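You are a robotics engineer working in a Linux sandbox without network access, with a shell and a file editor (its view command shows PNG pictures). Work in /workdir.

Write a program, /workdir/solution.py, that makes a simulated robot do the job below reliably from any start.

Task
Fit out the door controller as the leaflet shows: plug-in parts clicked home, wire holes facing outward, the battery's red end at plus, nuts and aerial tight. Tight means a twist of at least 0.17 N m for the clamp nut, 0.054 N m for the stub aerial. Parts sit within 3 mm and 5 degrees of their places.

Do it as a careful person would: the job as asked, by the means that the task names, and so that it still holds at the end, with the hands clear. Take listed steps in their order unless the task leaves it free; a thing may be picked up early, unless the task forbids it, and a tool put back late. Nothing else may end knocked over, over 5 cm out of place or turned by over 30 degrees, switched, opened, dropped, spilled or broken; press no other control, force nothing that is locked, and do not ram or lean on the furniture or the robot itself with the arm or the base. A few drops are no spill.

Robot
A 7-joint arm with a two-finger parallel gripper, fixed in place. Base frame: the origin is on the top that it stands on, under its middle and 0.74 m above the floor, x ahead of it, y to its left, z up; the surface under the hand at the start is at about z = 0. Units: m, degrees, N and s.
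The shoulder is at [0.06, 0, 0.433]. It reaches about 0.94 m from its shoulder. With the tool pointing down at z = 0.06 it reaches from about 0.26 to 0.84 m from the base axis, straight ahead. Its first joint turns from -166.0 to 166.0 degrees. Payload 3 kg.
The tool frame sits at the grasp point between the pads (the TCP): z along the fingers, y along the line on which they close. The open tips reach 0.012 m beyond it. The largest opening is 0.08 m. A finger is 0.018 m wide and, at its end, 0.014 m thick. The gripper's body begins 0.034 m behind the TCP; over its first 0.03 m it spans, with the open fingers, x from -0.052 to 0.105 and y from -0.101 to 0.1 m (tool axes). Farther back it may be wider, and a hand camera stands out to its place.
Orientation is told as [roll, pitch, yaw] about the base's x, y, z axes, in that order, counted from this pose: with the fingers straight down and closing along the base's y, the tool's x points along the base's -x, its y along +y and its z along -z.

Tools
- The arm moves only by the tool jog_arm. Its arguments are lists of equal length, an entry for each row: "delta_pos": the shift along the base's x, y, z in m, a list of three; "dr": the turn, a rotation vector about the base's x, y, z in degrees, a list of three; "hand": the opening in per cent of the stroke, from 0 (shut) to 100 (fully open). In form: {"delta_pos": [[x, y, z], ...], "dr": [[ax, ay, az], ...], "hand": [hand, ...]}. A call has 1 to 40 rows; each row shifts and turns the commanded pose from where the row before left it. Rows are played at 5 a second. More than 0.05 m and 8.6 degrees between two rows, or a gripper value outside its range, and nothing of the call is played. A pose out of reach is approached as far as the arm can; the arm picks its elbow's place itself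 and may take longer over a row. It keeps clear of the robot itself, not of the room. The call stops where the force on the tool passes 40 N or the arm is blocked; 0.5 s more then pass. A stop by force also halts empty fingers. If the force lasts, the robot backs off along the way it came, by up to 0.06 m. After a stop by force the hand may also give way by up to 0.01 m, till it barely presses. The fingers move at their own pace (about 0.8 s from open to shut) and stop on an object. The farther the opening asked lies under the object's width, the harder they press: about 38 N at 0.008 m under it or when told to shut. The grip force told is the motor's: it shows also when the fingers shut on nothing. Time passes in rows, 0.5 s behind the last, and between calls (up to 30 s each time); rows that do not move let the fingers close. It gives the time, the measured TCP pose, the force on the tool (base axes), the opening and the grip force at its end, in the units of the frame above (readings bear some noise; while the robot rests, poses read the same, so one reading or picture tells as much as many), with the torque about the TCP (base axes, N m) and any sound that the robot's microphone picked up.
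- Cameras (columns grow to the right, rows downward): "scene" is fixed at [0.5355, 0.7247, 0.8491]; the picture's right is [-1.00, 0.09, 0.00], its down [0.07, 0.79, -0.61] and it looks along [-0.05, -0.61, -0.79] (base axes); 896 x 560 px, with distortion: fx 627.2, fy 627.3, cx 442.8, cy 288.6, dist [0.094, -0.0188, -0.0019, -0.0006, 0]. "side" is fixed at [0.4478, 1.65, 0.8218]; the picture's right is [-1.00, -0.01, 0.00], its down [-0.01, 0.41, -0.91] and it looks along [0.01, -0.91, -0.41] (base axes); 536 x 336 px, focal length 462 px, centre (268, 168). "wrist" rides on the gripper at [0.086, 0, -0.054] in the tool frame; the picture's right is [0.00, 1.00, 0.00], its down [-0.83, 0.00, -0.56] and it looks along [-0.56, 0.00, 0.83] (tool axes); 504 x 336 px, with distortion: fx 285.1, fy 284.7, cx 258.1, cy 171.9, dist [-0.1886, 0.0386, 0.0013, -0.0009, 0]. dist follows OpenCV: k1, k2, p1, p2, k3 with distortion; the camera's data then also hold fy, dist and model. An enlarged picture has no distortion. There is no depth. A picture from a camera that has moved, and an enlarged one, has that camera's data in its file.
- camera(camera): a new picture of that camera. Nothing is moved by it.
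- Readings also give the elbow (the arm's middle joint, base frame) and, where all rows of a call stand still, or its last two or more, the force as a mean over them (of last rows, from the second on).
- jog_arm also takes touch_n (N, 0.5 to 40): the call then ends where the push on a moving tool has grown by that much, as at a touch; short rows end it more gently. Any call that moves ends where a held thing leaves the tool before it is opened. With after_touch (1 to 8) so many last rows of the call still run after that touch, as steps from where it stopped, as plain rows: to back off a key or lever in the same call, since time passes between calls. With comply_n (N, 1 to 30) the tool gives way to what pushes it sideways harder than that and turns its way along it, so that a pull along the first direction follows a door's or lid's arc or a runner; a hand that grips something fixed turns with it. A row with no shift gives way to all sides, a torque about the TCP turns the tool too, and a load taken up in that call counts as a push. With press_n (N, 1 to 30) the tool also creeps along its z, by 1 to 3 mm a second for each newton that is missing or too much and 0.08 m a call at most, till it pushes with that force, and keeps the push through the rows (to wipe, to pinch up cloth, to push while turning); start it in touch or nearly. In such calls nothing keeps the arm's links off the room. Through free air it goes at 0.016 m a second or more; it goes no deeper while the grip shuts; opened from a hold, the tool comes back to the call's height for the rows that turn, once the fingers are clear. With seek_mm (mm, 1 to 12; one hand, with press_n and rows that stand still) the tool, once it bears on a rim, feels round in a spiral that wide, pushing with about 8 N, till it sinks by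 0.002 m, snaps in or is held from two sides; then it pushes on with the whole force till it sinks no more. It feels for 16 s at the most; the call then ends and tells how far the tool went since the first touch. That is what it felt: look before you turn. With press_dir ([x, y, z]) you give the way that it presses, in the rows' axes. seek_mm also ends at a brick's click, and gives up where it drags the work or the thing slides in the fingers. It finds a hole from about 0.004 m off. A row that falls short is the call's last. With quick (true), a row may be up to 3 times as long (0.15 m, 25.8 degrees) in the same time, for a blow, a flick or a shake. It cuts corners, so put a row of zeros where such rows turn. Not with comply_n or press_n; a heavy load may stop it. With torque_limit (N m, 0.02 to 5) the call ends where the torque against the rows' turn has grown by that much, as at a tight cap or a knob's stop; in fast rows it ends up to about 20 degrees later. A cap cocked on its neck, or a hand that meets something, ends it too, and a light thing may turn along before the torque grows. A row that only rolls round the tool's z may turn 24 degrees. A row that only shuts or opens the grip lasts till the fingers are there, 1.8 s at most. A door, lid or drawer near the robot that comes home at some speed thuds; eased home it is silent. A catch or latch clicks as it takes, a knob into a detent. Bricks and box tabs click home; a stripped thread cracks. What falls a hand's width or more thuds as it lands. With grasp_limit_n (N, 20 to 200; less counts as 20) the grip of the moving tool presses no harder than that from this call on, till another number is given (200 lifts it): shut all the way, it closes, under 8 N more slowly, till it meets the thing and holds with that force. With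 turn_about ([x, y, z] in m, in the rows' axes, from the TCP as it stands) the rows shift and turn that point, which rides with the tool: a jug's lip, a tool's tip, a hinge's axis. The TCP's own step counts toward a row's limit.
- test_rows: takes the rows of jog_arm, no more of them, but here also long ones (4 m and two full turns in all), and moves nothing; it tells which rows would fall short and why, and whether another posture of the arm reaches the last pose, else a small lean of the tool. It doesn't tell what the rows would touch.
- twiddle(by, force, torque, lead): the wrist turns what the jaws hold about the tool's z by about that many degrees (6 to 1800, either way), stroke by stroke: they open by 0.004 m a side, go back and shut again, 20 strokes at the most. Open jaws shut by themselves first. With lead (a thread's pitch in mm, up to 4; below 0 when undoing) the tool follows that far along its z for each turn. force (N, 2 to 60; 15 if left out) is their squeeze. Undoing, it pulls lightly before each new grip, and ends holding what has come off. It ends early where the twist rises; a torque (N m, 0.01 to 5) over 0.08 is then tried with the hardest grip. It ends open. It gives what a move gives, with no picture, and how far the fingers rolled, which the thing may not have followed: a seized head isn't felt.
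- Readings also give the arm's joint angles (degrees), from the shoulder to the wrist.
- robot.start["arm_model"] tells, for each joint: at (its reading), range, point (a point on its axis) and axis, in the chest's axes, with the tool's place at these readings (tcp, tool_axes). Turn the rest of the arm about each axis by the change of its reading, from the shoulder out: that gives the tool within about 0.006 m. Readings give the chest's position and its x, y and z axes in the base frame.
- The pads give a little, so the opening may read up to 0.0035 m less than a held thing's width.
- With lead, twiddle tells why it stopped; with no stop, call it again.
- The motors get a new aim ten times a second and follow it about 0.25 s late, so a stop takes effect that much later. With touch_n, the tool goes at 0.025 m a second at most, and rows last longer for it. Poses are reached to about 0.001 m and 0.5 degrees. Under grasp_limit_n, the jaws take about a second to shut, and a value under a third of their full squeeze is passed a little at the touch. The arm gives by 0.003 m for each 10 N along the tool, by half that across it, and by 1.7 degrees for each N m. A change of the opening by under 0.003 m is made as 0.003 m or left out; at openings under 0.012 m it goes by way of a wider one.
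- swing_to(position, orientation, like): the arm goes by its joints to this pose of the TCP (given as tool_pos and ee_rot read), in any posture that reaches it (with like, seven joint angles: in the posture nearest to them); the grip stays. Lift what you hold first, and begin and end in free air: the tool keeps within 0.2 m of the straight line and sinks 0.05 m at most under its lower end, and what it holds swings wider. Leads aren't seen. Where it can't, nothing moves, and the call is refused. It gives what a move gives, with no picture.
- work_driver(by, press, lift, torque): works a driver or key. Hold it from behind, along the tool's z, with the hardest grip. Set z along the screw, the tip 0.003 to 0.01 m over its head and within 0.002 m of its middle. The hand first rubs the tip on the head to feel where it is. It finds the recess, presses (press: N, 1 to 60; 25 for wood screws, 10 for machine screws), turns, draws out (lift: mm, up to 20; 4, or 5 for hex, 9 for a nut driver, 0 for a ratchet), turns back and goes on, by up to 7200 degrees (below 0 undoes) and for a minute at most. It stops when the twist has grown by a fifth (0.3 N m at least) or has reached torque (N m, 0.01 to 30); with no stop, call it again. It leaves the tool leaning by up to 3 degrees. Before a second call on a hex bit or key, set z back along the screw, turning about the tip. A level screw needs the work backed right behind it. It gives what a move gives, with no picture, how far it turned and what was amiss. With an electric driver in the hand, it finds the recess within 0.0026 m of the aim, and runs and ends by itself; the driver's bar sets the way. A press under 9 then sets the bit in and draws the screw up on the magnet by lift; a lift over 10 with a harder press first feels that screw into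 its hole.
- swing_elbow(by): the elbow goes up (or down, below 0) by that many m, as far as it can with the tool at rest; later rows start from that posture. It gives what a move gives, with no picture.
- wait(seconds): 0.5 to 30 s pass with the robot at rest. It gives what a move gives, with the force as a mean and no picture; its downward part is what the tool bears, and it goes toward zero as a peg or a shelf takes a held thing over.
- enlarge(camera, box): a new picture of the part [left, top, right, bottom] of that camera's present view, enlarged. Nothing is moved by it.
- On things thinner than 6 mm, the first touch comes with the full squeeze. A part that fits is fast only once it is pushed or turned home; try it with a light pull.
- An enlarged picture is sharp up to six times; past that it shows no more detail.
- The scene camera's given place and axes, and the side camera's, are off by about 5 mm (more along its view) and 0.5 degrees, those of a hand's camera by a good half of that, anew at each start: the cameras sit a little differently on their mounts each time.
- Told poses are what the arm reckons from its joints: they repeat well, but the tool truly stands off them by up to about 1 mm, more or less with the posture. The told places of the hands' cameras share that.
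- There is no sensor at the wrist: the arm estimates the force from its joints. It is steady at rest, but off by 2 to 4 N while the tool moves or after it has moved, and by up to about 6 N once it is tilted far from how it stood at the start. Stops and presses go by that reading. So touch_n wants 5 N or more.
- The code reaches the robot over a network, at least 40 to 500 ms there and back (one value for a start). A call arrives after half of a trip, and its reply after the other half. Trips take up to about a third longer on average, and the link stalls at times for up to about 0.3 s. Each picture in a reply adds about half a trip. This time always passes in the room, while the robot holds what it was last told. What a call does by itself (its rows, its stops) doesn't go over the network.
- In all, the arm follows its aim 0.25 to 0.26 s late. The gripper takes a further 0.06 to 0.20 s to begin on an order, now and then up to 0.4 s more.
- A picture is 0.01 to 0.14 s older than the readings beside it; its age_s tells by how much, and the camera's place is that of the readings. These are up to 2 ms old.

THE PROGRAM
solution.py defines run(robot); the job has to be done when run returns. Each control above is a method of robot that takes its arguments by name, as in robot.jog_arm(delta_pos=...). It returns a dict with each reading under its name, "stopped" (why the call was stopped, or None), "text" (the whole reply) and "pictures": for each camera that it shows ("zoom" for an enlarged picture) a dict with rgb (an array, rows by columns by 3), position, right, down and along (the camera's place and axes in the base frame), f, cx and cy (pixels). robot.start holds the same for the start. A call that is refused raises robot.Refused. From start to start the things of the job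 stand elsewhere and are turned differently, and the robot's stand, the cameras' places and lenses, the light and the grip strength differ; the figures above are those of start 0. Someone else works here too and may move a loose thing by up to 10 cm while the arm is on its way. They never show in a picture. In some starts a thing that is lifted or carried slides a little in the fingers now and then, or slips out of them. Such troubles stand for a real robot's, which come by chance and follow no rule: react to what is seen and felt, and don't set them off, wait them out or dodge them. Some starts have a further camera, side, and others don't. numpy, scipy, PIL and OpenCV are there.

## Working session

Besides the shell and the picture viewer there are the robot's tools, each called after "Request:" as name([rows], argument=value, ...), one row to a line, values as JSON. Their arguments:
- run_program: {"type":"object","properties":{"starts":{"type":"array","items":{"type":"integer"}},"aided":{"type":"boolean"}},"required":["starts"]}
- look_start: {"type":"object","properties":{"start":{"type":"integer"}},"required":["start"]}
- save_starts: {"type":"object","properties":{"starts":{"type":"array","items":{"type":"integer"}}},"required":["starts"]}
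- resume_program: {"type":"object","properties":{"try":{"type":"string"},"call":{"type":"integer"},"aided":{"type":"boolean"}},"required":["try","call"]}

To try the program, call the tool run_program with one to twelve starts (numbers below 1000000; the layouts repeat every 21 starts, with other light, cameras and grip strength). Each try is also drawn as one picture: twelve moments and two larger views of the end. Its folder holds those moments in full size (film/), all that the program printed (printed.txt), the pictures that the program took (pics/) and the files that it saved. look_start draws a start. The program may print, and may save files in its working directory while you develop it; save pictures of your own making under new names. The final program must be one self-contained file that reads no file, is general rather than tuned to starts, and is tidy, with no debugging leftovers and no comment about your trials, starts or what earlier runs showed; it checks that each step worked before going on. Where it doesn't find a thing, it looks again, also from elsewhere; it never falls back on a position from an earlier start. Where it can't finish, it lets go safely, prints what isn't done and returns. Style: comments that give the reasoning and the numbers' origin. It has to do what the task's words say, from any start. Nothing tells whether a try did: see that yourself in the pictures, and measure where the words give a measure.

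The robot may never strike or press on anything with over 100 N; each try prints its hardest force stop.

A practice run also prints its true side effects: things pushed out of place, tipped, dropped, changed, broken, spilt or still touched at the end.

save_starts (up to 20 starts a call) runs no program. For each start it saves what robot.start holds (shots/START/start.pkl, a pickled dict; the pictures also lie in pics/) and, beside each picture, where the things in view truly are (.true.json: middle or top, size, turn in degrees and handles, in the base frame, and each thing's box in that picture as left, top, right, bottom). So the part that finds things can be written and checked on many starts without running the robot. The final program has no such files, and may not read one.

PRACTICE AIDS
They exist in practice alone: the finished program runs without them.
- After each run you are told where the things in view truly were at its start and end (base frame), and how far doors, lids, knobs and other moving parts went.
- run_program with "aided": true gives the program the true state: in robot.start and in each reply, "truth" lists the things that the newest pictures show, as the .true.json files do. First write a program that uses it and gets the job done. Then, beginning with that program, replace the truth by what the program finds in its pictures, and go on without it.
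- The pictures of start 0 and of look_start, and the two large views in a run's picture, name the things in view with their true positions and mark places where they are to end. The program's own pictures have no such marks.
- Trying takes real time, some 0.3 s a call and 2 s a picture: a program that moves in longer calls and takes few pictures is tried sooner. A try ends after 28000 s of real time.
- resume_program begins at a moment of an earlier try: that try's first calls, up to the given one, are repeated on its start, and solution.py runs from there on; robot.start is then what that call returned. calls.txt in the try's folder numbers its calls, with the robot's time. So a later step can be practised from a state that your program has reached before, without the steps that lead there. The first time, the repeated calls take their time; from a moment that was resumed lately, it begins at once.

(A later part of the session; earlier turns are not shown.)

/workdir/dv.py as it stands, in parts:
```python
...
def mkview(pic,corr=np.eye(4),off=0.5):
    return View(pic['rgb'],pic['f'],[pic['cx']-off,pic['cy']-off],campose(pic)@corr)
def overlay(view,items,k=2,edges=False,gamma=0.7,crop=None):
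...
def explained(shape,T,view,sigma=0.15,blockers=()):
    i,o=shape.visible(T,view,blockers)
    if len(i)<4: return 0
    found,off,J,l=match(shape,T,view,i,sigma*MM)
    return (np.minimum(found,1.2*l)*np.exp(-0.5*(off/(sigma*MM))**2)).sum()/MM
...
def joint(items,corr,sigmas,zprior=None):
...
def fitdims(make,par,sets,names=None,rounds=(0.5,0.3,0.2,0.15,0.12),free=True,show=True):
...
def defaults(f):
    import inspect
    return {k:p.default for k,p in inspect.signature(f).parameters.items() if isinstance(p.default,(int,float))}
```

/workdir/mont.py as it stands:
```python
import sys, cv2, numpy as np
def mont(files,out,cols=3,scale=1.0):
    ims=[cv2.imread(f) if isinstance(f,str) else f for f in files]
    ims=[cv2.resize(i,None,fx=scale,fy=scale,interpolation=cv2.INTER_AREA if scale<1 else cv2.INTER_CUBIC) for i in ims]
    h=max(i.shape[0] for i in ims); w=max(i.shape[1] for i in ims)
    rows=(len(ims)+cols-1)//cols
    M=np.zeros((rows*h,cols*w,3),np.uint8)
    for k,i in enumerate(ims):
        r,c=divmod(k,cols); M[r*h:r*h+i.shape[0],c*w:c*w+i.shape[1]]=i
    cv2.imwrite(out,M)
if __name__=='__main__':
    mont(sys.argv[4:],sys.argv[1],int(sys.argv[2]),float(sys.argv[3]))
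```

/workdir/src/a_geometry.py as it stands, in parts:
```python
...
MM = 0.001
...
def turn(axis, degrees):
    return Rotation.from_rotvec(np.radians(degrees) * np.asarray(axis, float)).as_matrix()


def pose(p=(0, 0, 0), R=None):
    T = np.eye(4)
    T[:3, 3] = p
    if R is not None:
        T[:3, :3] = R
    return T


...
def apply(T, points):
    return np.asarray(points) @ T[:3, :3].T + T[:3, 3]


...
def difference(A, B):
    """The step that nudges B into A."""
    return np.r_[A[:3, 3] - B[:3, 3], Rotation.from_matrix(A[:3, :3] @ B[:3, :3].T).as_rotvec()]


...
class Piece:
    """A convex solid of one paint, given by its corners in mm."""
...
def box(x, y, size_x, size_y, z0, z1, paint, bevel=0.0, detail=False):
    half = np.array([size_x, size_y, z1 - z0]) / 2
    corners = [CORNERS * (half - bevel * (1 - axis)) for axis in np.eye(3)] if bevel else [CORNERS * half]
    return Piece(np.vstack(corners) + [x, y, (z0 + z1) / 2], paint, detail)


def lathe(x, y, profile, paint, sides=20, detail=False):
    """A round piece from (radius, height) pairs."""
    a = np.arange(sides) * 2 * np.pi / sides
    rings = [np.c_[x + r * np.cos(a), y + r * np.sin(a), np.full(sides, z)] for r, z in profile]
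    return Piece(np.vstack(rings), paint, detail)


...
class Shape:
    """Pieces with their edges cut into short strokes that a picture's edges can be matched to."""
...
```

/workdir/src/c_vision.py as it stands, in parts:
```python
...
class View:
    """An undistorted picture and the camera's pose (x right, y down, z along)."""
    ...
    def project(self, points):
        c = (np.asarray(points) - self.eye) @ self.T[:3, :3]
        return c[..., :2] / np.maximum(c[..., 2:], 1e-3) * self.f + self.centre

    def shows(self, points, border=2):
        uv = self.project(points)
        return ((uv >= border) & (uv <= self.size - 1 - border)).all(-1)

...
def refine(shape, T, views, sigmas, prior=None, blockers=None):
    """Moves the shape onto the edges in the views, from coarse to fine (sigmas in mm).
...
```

View /workdir/v/m1.png

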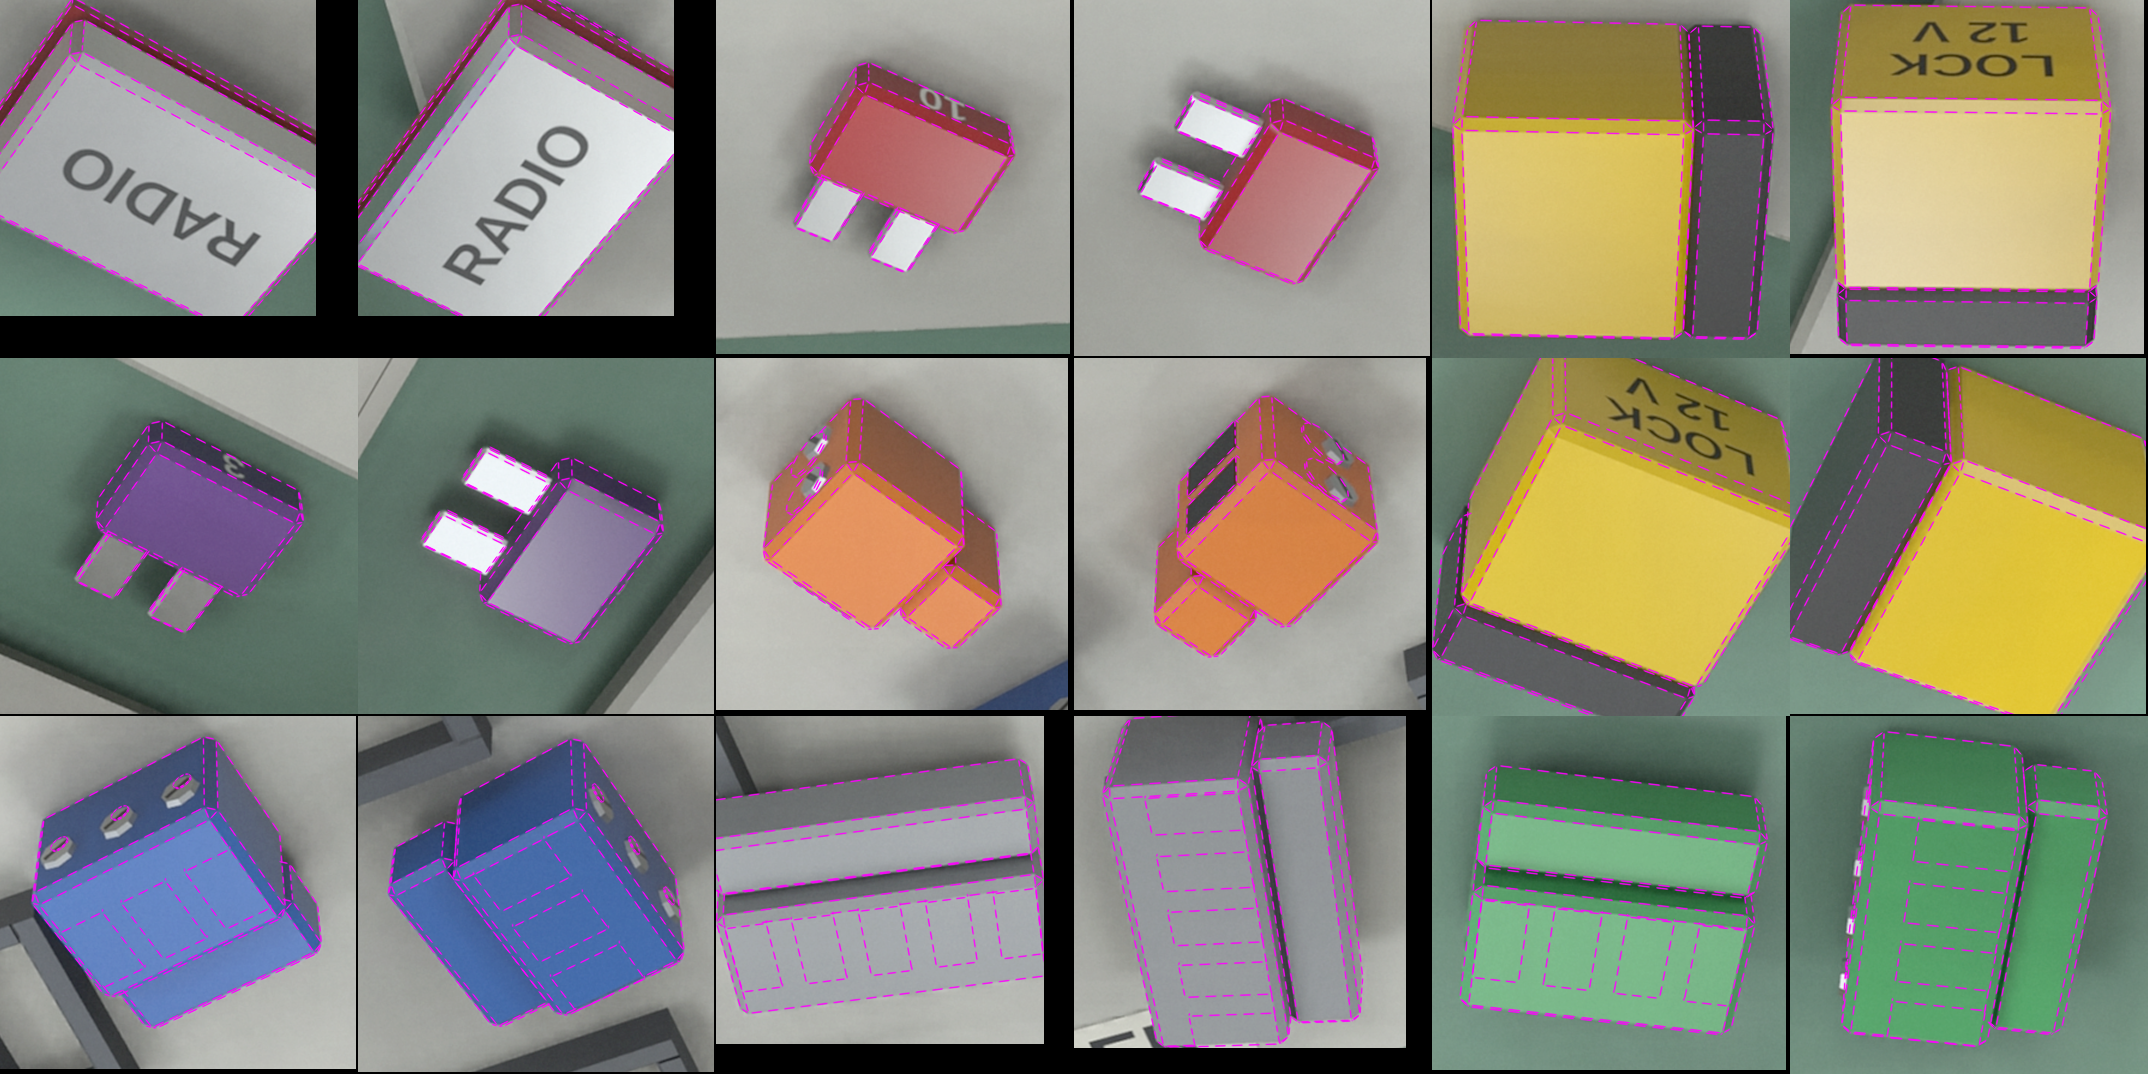

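```bash
cd /workdir && cat > t1.py <<'EOF'
from dv import *
def plug(n,W=None,by=16,nz=8.4,top=24.4,ny=9,hx=5,hz0=11.4,hz1=19.4,sr=2.2,sz=0.6,sy=2.0,ht=0.2,noff=0):
    W=W or 7.5*n
    P=[box(0,0,W,by,nz,top,'c',1),box(0,noff,W,ny,0,nz,'c',1)]
    for k in range(n):
        x=(k-(n-1)/2)*7.5
        P+=[box(x,-by/2,hx,2*ht,hz0,hz1,'black'),lathe(x,sy,[(sr,top),(sr,top+sz)],'steel',8)]
    return Shape(P)
def relay(W=28,D=21,bz=8,top=32):
    return Shape([box(0,0,W,D,0,bz,'black',1),box(0,0,W,D,bz,top,'c',1)])
def fuse(W=19,D=6.2,bz=8.3,top=21.3,bx=4.65,bw=5.1,bt=1.1,bb=0.3):
    return Shape([box(0,0,W,D,bz,top,'c',1)]+[box(s*bx,0,bw,bt,0,bz,'steel',bb) for s in(-1,1)])
def radio(W=40,D=26,hz=8,pz=9.6,top=18.8,cx=38,cy=25,hx=34,hy=12,pb=0.3):
    return Shape([box(0,0,hx,hy,0,hz,'black',1),box(0,0,W,D,hz,pz,'red',pb),box(0,0,cx,cy,pz,top,'steel',1)])
def nut(r=11.3,z0=4,z1=15,rt=10,top=16,rb=6):
    return Shape([lathe(0,0,[(r,z0),(r,z1)],'brass',24),lathe(0,0,[(rb,0),(rb,z0)],'brass',24)])
def aerial(rb=6.5,zb=9,r1=7,z1=34,z2=38,r2=5,z3=62,rt=3,top=65):
    return Shape([lathe(0,0,[(rb,0),(rb,zb)],'brass',24),lathe(0,0,[(r1,zb),(r1,z1),(r2,z2)],'black',24),lathe(0,0,[(r2,z2),(r2,z3),(rt,top)],'black',24)])
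def clamp(W=90,D=20,H=10,hx=35,hr=3.5):
    return Shape([box(0,0,W,D,0,H,'white')]+[lathe(s*hx,0,[(hr,H),(hr,H+0.05)],'black',16) for s in(-1,1)])
def battery(W=43,D=97,H=52,z1=48,lx=30,ly=22,lc=36,tx=5,ty=8,tz=3,tc=36):
    return Shape([box(0,0,W,D,0,z1,'black',1),box(0,0,W,D,z1,H,'black',1)]+[box(0,s*lc,lx,ly,H,H+0.1,'red') for s in(-1,1)]+[box(0,s*tc,tx,ty,H,H+tz,'steel',0.5) for s in(-1,1)])
def card(W=44,D=1.6,H=32,cx=10,cw=15,cz0=12,cz1=27,ct=5,b=0.4):
    return Shape([box(0,0,W,D,0,H,'blue',b)]+[box(s*cx,0,cw,ct,cz0,cz1,'black',1) for s in(-1,1)])
EOF
cat > t2.py <<'EOF'
from t1 import *
import json
L=pickle.load(open('runs/005_start7/log.pkl','rb'))
T0=json.load(open('shots/7/pics/000_scene.true.json'))['things']
P=lambda n:(lambda **k:plug(n,**k))
mk={'orange terminal plug':(P(2),dict(defaults(plug),W=15)),'blue terminal plug':(P(3),dict(defaults(plug),W=22.5)),'green terminal plug':(P(4),dict(defaults(plug),W=30)),'grey terminal plug':(P(5),dict(defaults(plug),W=37.5)),'lock relay':(relay,defaults(relay)),'red plug-in fuse':(fuse,defaults(fuse)),'purple plug-in fuse':(fuse,defaults(fuse)),'radio module':(radio,defaults(radio)),
'clamp nut':(nut,defaults(nut)),'stub aerial':(aerial,defaults(aerial)),'battery clamp':(clamp,defaults(clamp)),'standby battery':(battery,defaults(battery)),'speech card':(card,defaults(card))}
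G=Rotation.create_group('O').as_matrix()
corr=pickle.load(open('v/corr7.pkl','rb'));items=[]
for k in range(0,60,4):
    n=L[k]['name']
    V=[mkview(l['pic']) for l in L[k:k+4]]
    for v in V: v.T0=v.T;v.T=v.T0@corr
    t=min([t for t in T0 if t['name']==n],key=lambda t:np.linalg.norm(V[0].project(t['centre'])-V[0].size/2))
    sh=mk[n][0](**mk[n][1]);best=[]
    for g in G:
        if abs(g[2,2]-np.cos(np.radians(t['tilt'])))>0.5: continue
        R=turn(Z,t['yaw'])@g; T=pose(t['centre']-R@sh.middle,R)
        T,_=refine(sh,T,V,[2,1.5,1.2,1,0.7,0.5,0.4,.3])
        best.append((sum(explained(sh,T,v,0.3) for v in V)+(60*(T[2,1]>0.5) if 'terminal' in n else 0),T))
    best.sort(key=lambda b:-b[0]);T=best[0][1]
    items.append([sh,T,V,{'lock relay':(0.0185 if t['foot_top_z'][0]>0 else 0.0105),'red plug-in fuse':0.011,'purple plug-in fuse':0.003,'battery clamp':0.013}.get(n),n,t])
use=[it for it in items if any(k in it[4] for k in('relay','plug','battery clamp'))]
corr=joint(use,corr,[1,1,.7,.7,.5,.5,.5,.3,.3,.3,.3,.2,.2]);print((difference(corr,np.eye(4))*[1e3,1e3,1e3,57,57,57]).round(2))
out=[]
for it in items:
    for v in it[2]: v.T=v.T0@corr
    if not any(it is u for u in use):
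        t=it[5];R=turn(Z,t['yaw']);T=pose([*t['centre'][:2],t['foot_top_z'][0]],R)
        it[1]=refine(it[0],T,it[2],[2,1.5,1,1,.7,.5],prior=(T,np.diag([0,0,1e10,1e8,1e8,1e5]) if 'card' not in it[4] else np.diag([0,0,1e10,0,1e8,1e5])))[0]
    print(it[4],(apply(it[1],it[0].middle)-it[5]['centre']).round(4)*1000,end=': ')
    sets=[[it[1],v,it[1]] for v in it[2]]
    par=fitdims(mk[it[4]][0],mk[it[4]][1],sets,rounds=(0.5,0.3,0.2,0.15,0.12) if any(it is u for u in use) else (1.5,1,0.7,0.5,0.3,0.2));sh=mk[it[4]][0](**par)
    if not any(k in it[4] for k in('relay','fuse','grey','green')): out+=[cv2.resize(overlay(v,[(sh,T)],2,crop=(apply(T,sh.middle),sh.radius*1.0)),(420,420),interpolation=cv2.INTER_AREA) for T,v,_ in sets[1:3:(1 if 'aer' not in it[4] and 'nut' not in it[4] else 2)]]
pickle.dump(corr,open('v/corr7.pkl','wb'))
mont(out,'v/m1.png',5,0.85)
EOF
python3 t2.py
```

```text
[-3.6  -2.02  5.09 -0.16  0.45 -0.55]
clamp nut [-0.5 -0.1 -0.5]: r=11.69 z0=5.07? z1=14.99? rt=10.00? top=16.00? rb=6.00?
battery clamp [-0.1 -0.2 -0.2]: W=89.95? D=19.86 H=9.38 hx=35.06 hr=3.72
clamp nut [-0.6  0.1 -0.5]: r=11.70 z0=5.08? z1=15.09? rt=10.00? top=16.00? rb=6.00?
stub aerial [-0.3 -0.9 -0.5]: rb=6.89 zb=10.03? r1=6.89 z1=29.99? z2=37.35? r2=4.62 z3=61.43? rt=2.97 top=65.04?
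standby battery [-0.5  0.1 -0.5]: W=42.97 D=96.86 H=52.19? z1=46.24? lx=34.12 ly=20.17 lc=35.96 tx=6.04 ty=10.05? tz=2.81 tc=35.98
radio module [-0.8 -0.4 -0.6]: W=40.14? D=26.07? hz=8.10? pz=9.66? top=18.75? cx=38.05 cy=25.06 hx=34.25? hy=11.48? pb=0.08
red plug-in fuse [-0.3 -0.5 -0.1]: W=19.02 D=6.19 bz=8.02 top=21.08 bx=4.67 bw=4.59 bt=1.34? bb=0.05
lock relay [ 0.1 -0.6 -0.5]: W=28.02 D=21.03 bz=8.00 top=32.02
purple plug-in fuse [ 0.4 -1.2  0.1]: W=19.03 D=6.13 bz=8.05 top=21.12 bx=4.65 bw=4.59 bt=1.39? bb=0.06
speech card [ 0.  -0.9 -0. ]: W=44.27? D=1.56 H=29.50? cx=10.49 cw=16.24? cz0=9.73? cz1=26.69? ct=5.60 b=0.14
orange terminal plug [ 0.6 -1.  -0.7]: by=16.05 nz=8.40 top=24.44 ny=9.06 hx=5.69? hz0=11.28? hz1=19.58? sr=2.11 sz=0.63 sy=2.00 ht=0.17 noff=-0.02 W=15.07
lock relay [ 0.6 -1.5 -0.4]: W=28.07 D=21.11 bz=8.01 top=32.06
blue terminal plug [ 1.2 -1.3 -0.2]: by=16.12 nz=8.42 top=24.43 ny=9.04? hx=5.00? hz0=11.40? hz1=19.40? sr=2.08 sz=0.69 sy=2.15? ht=0.20? noff=0.04 W=22.58
grey terminal plug [ 0.8 -0.7 -0.9]: by=16.12? nz=8.41 top=24.44 ny=9.06 hx=5.00? hz0=11.40? hz1=19.40? sr=2.08 sz=0.68 sy=2.16? ht=0.20? noff=0.02 W=37.55
green terminal plug [ 1.4 -1.1 -0.1]: by=16.04? nz=8.42 top=24.46 ny=9.05? hx=5.00? hz0=11.40? hz1=19.40? sr=2.10 sz=0.63 sy=2.09? ht=0.20? noff=0.03 W=30.06
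```

View /workdir/v/m1.png

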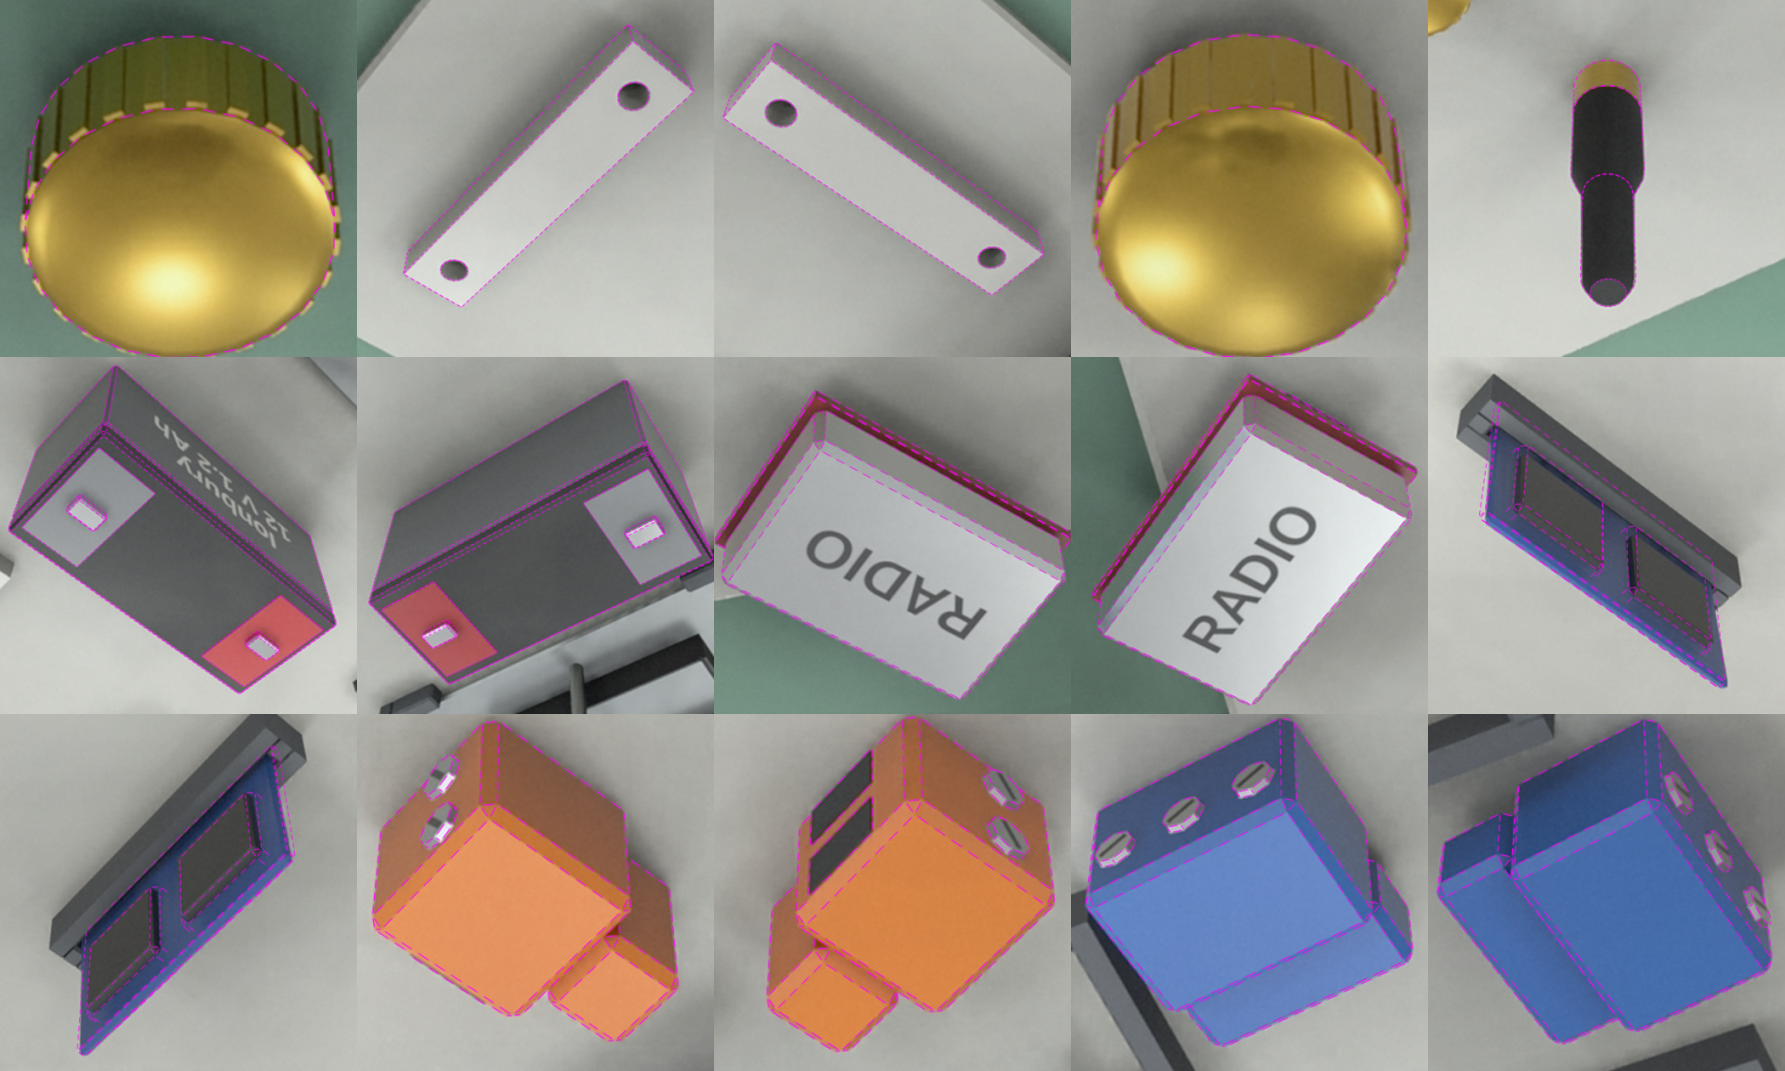

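```bash
cd /workdir
cat > t3.py <<'EOF'
from dv import *
def frame(x,y,ix,iy,w,z0,z1,paint,b):
    return [box(x,y+s*(iy+w)/2,ix+2*w,w,z0,z1,paint,b) for s in(-1,1)]+[box(x+s*(ix+w)/2,y,w,iy,z0,z1,paint,b) for s in(-1,1)]
def frame2(x,y,ix,iy,w,z0,z1,paint,b):
    return [box(x,y+s*(iy+w)/2,ix,w,z0,z1,paint,b) for s in(-1,1)]+[box(x+s*(ix+w)/2,y,w,iy+2*w,z0,z1,paint,b) for s in(-1,1)]
def pcb():
    P=[box(-48,0,176,146,18,19.6,'pcb')]
    for x in(-132,36):
        for y in(-69,69): P+=[lathe(x,y,[(2.7,19.6),(2.7,19.62)],'gold',16),lathe(x,y,[(1.7,19.62),(1.7,19.64)],'black',16)]
    for x,y,s in((-90,22,15),(-30,19,11),(-55,-34,9),(0,-32,9)): P+=[box(x,y,s,s,19.6,19.65,'w'),box(x,y,s-2,s-2,19.65,19.7,'black')]
    P+=[box(-20,-17,16,4,19.6,19.65,'purple'),box(18,-17,16,4,19.6,19.65,'red')]
    return Shape(P)
def load(run,ba,o):
    L=pickle.load(open(f'runs/{run}/log.pkl','rb'));x=pickle.load(open(ba,'rb'))[2]
    corr=pose(x[3:6],Rotation.from_rotvec(-x[:3]).as_matrix())
    return L,corr,pose([*o,0],turn(Z,-45))
if __name__=='__main__':
    sh=pcb();sets=[]
    for a in (('006_start1','v/ba1.pkl',(0.449,-0.046)),('006_start3','v/ba3.pkl',(0.308,0.095))):
        L,corr,T=load(*a)
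        for off in (0,0.5):
            V=[mkview(l['pic'],off=off) for l in L if l['name'] in('chassis','wide')]
            for v in V: v.T0=v.T
            it=[sh,T,V];c=joint([it],corr,[1,.7,.5,.3,.3,.2,.2])
            print(off,(difference(c,np.eye(4))*[1e3,1e3,1e3,57,57,57]).round(2),(difference(it[1],T)*[1e3,1e3,1e3,57,57,57]).round(2),sum(explained(sh,it[1],v,.15) for v in V))
        for l in L:
            v=mkview(l['pic'],c)
            if l['name']=='chassis':
                U,_=refine(sh,it[1],[v],[.4,.3,.2,.15],prior=(it[1],np.diag(1/np.array([.0003]*3+[.001]*3)**2)))
                sets.append((U,v,l['name']))
            elif l['name']=='nests': sets.append((it[1],v,l['name']))
            elif l['name']=='finger': sets.append((pose(l['p'],l['R']),v,('finger',l['opening'])))
    pickle.dump([(U,v.rgb,v.f,v.centre,v.T,n) for U,v,n in sets],open('v/sets.pkl','wb'))
EOF
python3 t3.py
cat > t4.py <<'EOF'
from t3 import *
S=[(U,View(r,f,c,T),n) for U,r,f,c,T,n in pickle.load(open('v/sets.pkl','rb'))]
def sock(x,y,ix,iy,w,z1,zf,b,z0=19.6): return Shape(frame(x,y,ix,iy,w,z0,z1,'c',b)+[box(x,y,ix,iy,z0,zf,'c')])
D={'orange':(-123,-56,16,10,2,28,20.6),'green':(-82,-56,31,10,2,28,20.6),'blue':(-36,-56,23.5,10,2,28,20.6),'grey':(13,-56,38.5,10,2,28,20.6),'rel1':(-114,-8,29,22,2,27,20.6),'rel2':(-68,-8,29,22,2,27,20.6),'purple':(-20,-8,15,2.4,3,28,20.6),'red':(18,-8,15,2.4,3,28,20.6),'card':(-106,50,45,2.6,2.5,28,20.6),'radio':(-43,50,35,13,2,27,20.6),'bat':(90,0,45,99,3,22,10.1)}
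out=[]
for n,d in D.items():
    par=dict(zip('x y ix iy w z1 zf'.split(),d),b=0.5,z0=10 if n=='bat' else 19.6)
    sets=[[U,v,U] for U,v,k in S if k=='chassis' and v.shows(apply(U,np.array([d[0],d[1],25])*MM),30)]
    print(n,len(sets),end=' ')
    par=fitdims(sock,par,sets,names='x y ix iy w z1'.split(),rounds=(1,.7,0.5),free=False,show=False)
    par=fitdims(sock,par,sets,names='x y ix iy w z1 zf b'.split(),rounds=(0.3,0.2,.15,0.12),free=False)
    sh=sock(**par);U,v,_=sets[0]
    out.append(cv2.resize(overlay(v,[(sh,U)],4,crop=(apply(U,sh.middle),sh.radius*0.9),gamma=0.5),(420,420),interpolation=cv2.INTER_AREA))
mont(out,'v/m1.png',4)
EOF
python3 t4.py
```

```text
0 [ 0.36 -2.43  2.15 -0.46  0.31  0.34] [-0.08 -0.24 -0.39  0.01  0.34 -0.03] 5332.204633458056
0.5 [ 1.   -1.87  1.85 -0.31  0.13  0.29] [-0.04 -0.19 -0.29  0.05  0.27 -0.03] 5898.362896353402
0 [-0.79 -0.42  4.39 -0.03  0.21 -0.07] [-0.21 -0.14 -0.36 -0.09  0.13 -0.01] 4501.0247658338
0.5 [-0.66 -0.31  4.28  0.03  0.13 -0.07] [-0.22 -0.1  -0.26 -0.08  0.17 -0.03] 4814.759965453639
orange 9 x=-122.50 y=-55.94 ix=15.55 iy=9.50 w=2.29 z1=27.02 zf=19.19? b=0.14
green 15 x=-81.00 y=-55.98 ix=30.65 iy=9.69 w=2.88 z1=27.14 zf=18.96? b=0.84
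blue 15 x=-35.76 y=-55.95 ix=23.14 iy=9.60 w=2.55 z1=26.97 zf=19.04? b=0.51
grey 13 x=13.11 y=-55.91 ix=37.98 iy=9.52 w=2.47 z1=27.00 zf=19.12? b=0.43
rel1 17 x=-114.04 y=-7.93 ix=28.84 iy=21.74 w=2.57 z1=25.85 zf=19.47? b=0.77
rel2 26 x=-68.02 y=-7.99 ix=28.44 iy=21.46 w=2.23 z1=25.64 zf=19.55? b=0.11
purple 19 x=-20.02 y=-7.99 ix=17.12 iy=4.28 w=2.09 z1=27.31 zf=19.33? b=-0.03
red 19 x=17.97 y=-7.98 ix=17.14 iy=4.32 w=2.05 z1=27.35 zf=19.22? b=-0.06
card 9 x=-105.09 y=50.01 ix=44.47 iy=2.28 w=3.66 z1=27.16 zf=21.52? b=0.61
radio 17 x=-43.05 y=49.98 ix=34.85 iy=12.87 w=2.56 z1=26.98 zf=19.54? b=0.83
bat 20 x=89.90 y=0.04 ix=45.16 iy=99.10 w=2.74 z1=25.94 zf=11.46 b=0.17
```

View /workdir/v/m1.png

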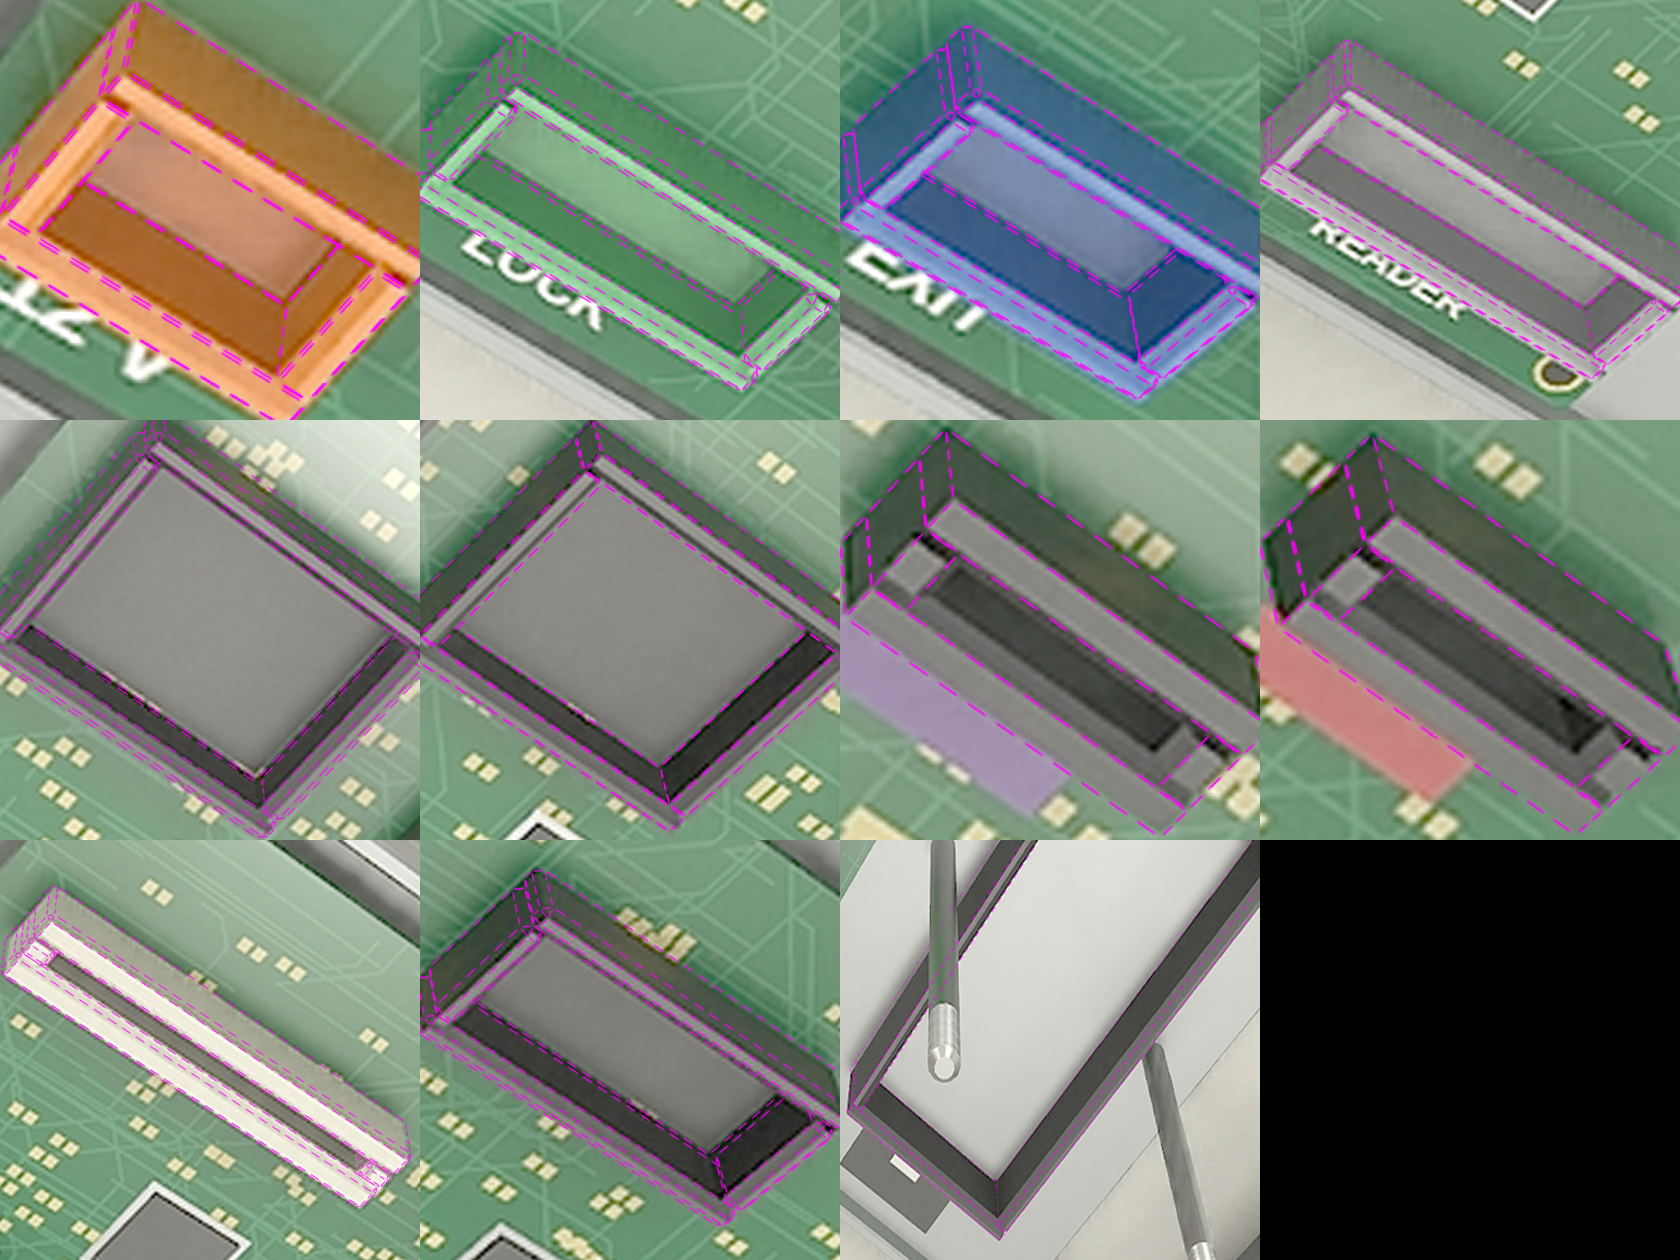

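```bash
cd /workdir && cat >> src/a_geometry.py <<'EOF'


def pocket(x, y, inner_x, inner_y, wall, z0, z1, lead, paint):
    """Four walls round a hollow, their inner top edges cut back by `lead` to guide a part in."""
    section = [(0, z0), (wall, z0), (wall, z1), (lead, z1), (0, z1 - lead)]
    walls = []
    for s in (-1, 1):
        walls.append([(x + e * (inner_x / 2 + wall), y + s * (inner_y / 2 + d), z) for e in (-1, 1) for d, z in section])
        walls.append([(x + s * (inner_x / 2 + d), y + e * inner_y / 2, z) for e in (-1, 1) for d, z in section])
    return [Piece(np.array(w, float), paint) for w in walls]
EOF
cat > t4.py <<'EOF'
from t3 import *
S=[(U,View(r,f,c,T),n) for U,r,f,c,T,n in pickle.load(open('v/sets.pkl','rb'))]
def sock(x,y,ix,iy,w,z1,b,z0=19.6): return Shape(pocket(x,y,ix,iy,w,z0,z1,b,'c'))
def sel(x,y,kind='chassis',z=22): return [[U,v,U] for U,v,k in S if k==kind and v.shows(apply(U,np.array([x,y,z])*MM),30)]
def fit(n,mk,par,names=None,kind='chassis',rounds=(0.5,.3,.2,.15),pic=True):
    sets=sel(par.get('x',0),par.get('y',0),kind);print(n,len(sets),end=' ')
    par=fitdims(mk,par,sets,names=names,rounds=rounds,free=False)
    sh=mk(**par);U,v,_=sets[0]
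    if pic: out.append(cv2.resize(overlay(v,[(sh,U)],4,crop=(apply(U,sh.middle),sh.radius*1.0),gamma=0.5),(360,360),interpolation=cv2.INTER_AREA))
out=[]
if __name__=='__main__':
    D={'orange':(-122.5,-56,15.6,9.6,2.3,27),'green':(-81,-56,30.6,9.6,2.3,27),'blue':(-35.8,-56,23.1,9.6,2.3,27),'grey':(13.1,-56,38.1,9.6,2.3,27),'rel1':(-114,-8,28.6,21.6,2.3,25.6),'rel2':(-68,-8,28.6,21.6,2.3,25.6),'purple':(-20,-8,14.6,2,3.2,27.4),'red':(18,-8,14.6,2,3.2,27.4),'card':(-105,50,44.6,2.2,3.5,27.2),'radio':(-43,50,34.6,12.6,2.3,27),'bat':(90,0,45,99,2.8,26)}
    for n,d in D.items():
        fit(n,sock,dict(zip('x y ix iy w z1'.split(),d),b=1.2,z0=11 if n=='bat' else 19.6),'x y ix iy w z1 b'.split()+['z0']*(n=='bat'),pic=n in('orange','purple','card','bat'))
    def chip(x,y,s,i): return Shape([box(x,y,s,s,19.59,19.6,'w'),box(x,y,i,i,19.6,19.65,'black')])
    for x,y,s in((-90,22,15),(-30,19,11),(-55,-34,9),(0,-32,9)): fit('chip',chip,dict(x=x,y=y,s=s,i=s-2),pic=False)
    def hole(x,y,r,i): return Shape([lathe(x,y,[(r,19.59),(r,19.6)],'gold',16),lathe(x,y,[(i,19.6),(i,19.65)],'black',16)])
    for x in(-132,36):
        for y in(-69,69): fit('hole',hole,dict(x=x,y=y,r=2.7,i=1.7),pic=False)
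    def lab(x,y,a,b,z): return Shape([box(x,y,a,b,z-0.01,z,'w')])
    for x in(-20,18): fit('lab',lab,dict(x=x,y=-17,a=16,b=4,z=19.6),pic=False)
    for y in(-64,64): fit('lab',lab,dict(x=90,y=y,a=28,b=16,z=11),rounds=(1.5,1,.7,.5,.3,.2))
    def stud(x,y,r,z1,z2,rt): return Shape([lathe(x,y,[(r,11),(r,z1)],'s',24),lathe(x,y,[(r,z1),(r,z2-1.5),(rt,z2)],'s',24)])
    for x in(55,125): fit('stud',stud,dict(x=x,y=0,r=3,z1=72,z2=84,rt=1.7),rounds=(1,.7,.5,.3,.2))
    def jack(x,y,rh,zh,r,z2,rt): return Shape([lathe(x,y,[(rh,19.6),(rh,zh)],'s',6),lathe(x,y,[(r,zh),(r,z2-1.5),(rt,z2)],'s',24)])
    fit('jack',jack,dict(x=17,y=52,rh=5.5,zh=25,r=3,z2=33,rt=1.7),rounds=(1,.7,.5,.3,.2))
    def plate(x,y,a,b,z,lw,lz,pa,pb,px): return Shape([box(0,0,a,b,8,z,'s'),box(px,0,pa,pb,18,19.6,'pcb')]+[box(0,s*(b-lw)/2,a,lw,z,lz,'s') for s in(-1,1)])
    S=[(U,v,k) for U,v,k in S]
    sets=[[U,v,U] for U,v,k in S if k=='chassis'][::2]
    fitdims(plate,dict(x=0,y=0,a=280,b=160,z=11,lw=2,lz=18,pa=176,pb=146,px=-48),sets,names='a b z lw lz pa pb px'.split(),rounds=(1,.5,.3,.2),free=False)
    mont(out,'v/m1.png',5)
    # nests orthophoto
    acc=0;w=0
    for U,v,k in S[:60]:
        if k=='nests' and np.linalg.norm(U[:2,3]-[.449,-.046])<.01:
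            xs,ys=np.meshgrid(np.arange(-400,-140,.25),np.arange(160,-120,-.25));P=apply(U,np.stack([xs,ys,0*xs+13],-1)*MM);uv=v.project(P).astype(np.float32)
            m=v.shows(P);acc=acc+cv2.remap(v.rgb,uv[...,0],uv[...,1],1)*m[...,None].astype(np.float32);w=w+m
    im=(acc/np.maximum(w,1)[...,None]).astype(np.uint8)[:,:,::-1].copy()
    for x in range(-400,-140,20):
        cv2.putText(im,str(x),(int((x+400)*4)-15,12),0,.4,(0,0,255))
        for y in range(160,-120,-20): cv2.circle(im,(int((x+400)*4),int((160-y)*4)),2,(0,0,255),-1);cv2.putText(im,str(y),(0,int((160-y)*4)),0,.4,(0,0,255))
    cv2.imwrite('v/m2.png',im)
EOF
python3 t4.py
```

```text
orange 9 x=-122.52 y=-55.95 ix=15.65 iy=9.65 w=2.15 z1=27.38 b=0.96
green 16 x=-81.01 y=-55.99 ix=30.54 iy=9.58 w=2.19 z1=27.34 b=1.02
blue 15 x=-35.79 y=-55.97 ix=23.09 iy=9.58 w=2.18 z1=27.35 b=1.00
grey 14 x=13.20 y=-55.95 ix=38.06 iy=9.54 w=2.20 z1=27.48 b=1.01
rel1 17 x=-114.07 y=-7.98 ix=28.60 iy=21.65 w=2.16 z1=26.23 b=1.05
rel2 26 x=-68.02 y=-7.97 ix=28.63 iy=21.63 w=2.18 z1=26.20 b=1.05
purple 19 x=-20.02 y=-7.99 ix=15.16 iy=2.31 w=3.10 z1=27.29 b=1.00
red 19 x=17.98 y=-7.98 ix=15.19 iy=2.34 w=3.07 z1=27.36 b=0.98
card 11 x=-105.06 y=50.01 ix=44.58 iy=2.22 w=3.19 z1=27.34 b=0.98
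radio 17 x=-43.04 y=50.00 ix=34.64 iy=12.69 w=2.14 z1=27.38 b=1.03
bat 20 x=89.90 y=0.03 ix=44.37 iy=98.38 w=3.00 z1=26.05 b=1.99 z0=12.13
chip 21 x=-90.06 y=22.04 s=15.32 i=13.07
chip 19 x=-30.01 y=19.02 s=11.32 i=9.05
chip 20 x=-55.01 y=-33.99 s=9.31 i=7.05
chip 14 x=0.00 y=-31.97 s=9.29 i=7.01
hole 8 x=-131.93 y=-69.05 r=2.82 i=1.79
hole 9 x=-131.92 y=68.92 r=2.84 i=1.77
hole 15 x=36.05 y=-69.04 r=2.83 i=1.75
hole 13 x=36.04 y=68.94 r=2.84 i=1.76
lab 20 x=-19.93 y=-17.00 a=16.27 b=4.17 z=19.63
lab 20 x=17.98 y=-17.02 a=16.25 b=4.18 z=19.71
lab 10 x=89.91 y=-63.99 a=30.06 b=15.98 z=12.32
lab 10 x=89.95 y=64.07 a=30.10 b=16.02 z=12.28
stud 16 x=54.86 y=-0.08 r=2.95 z1=72.07? z2=84.63? rt=0.53?
stud 14 x=124.75 y=-0.11 r=2.90 z1=72.06? z2=84.74? rt=0.50?
jack 18 x=16.94 y=52.00 rh=5.58 zh=25.69 r=2.87 z2=33.67? rt=0.78?
a=277.97 b=158.86 z=11.93 lw=2.12 lz=17.52 pa=175.98 pb=146.00 px=-47.98
```

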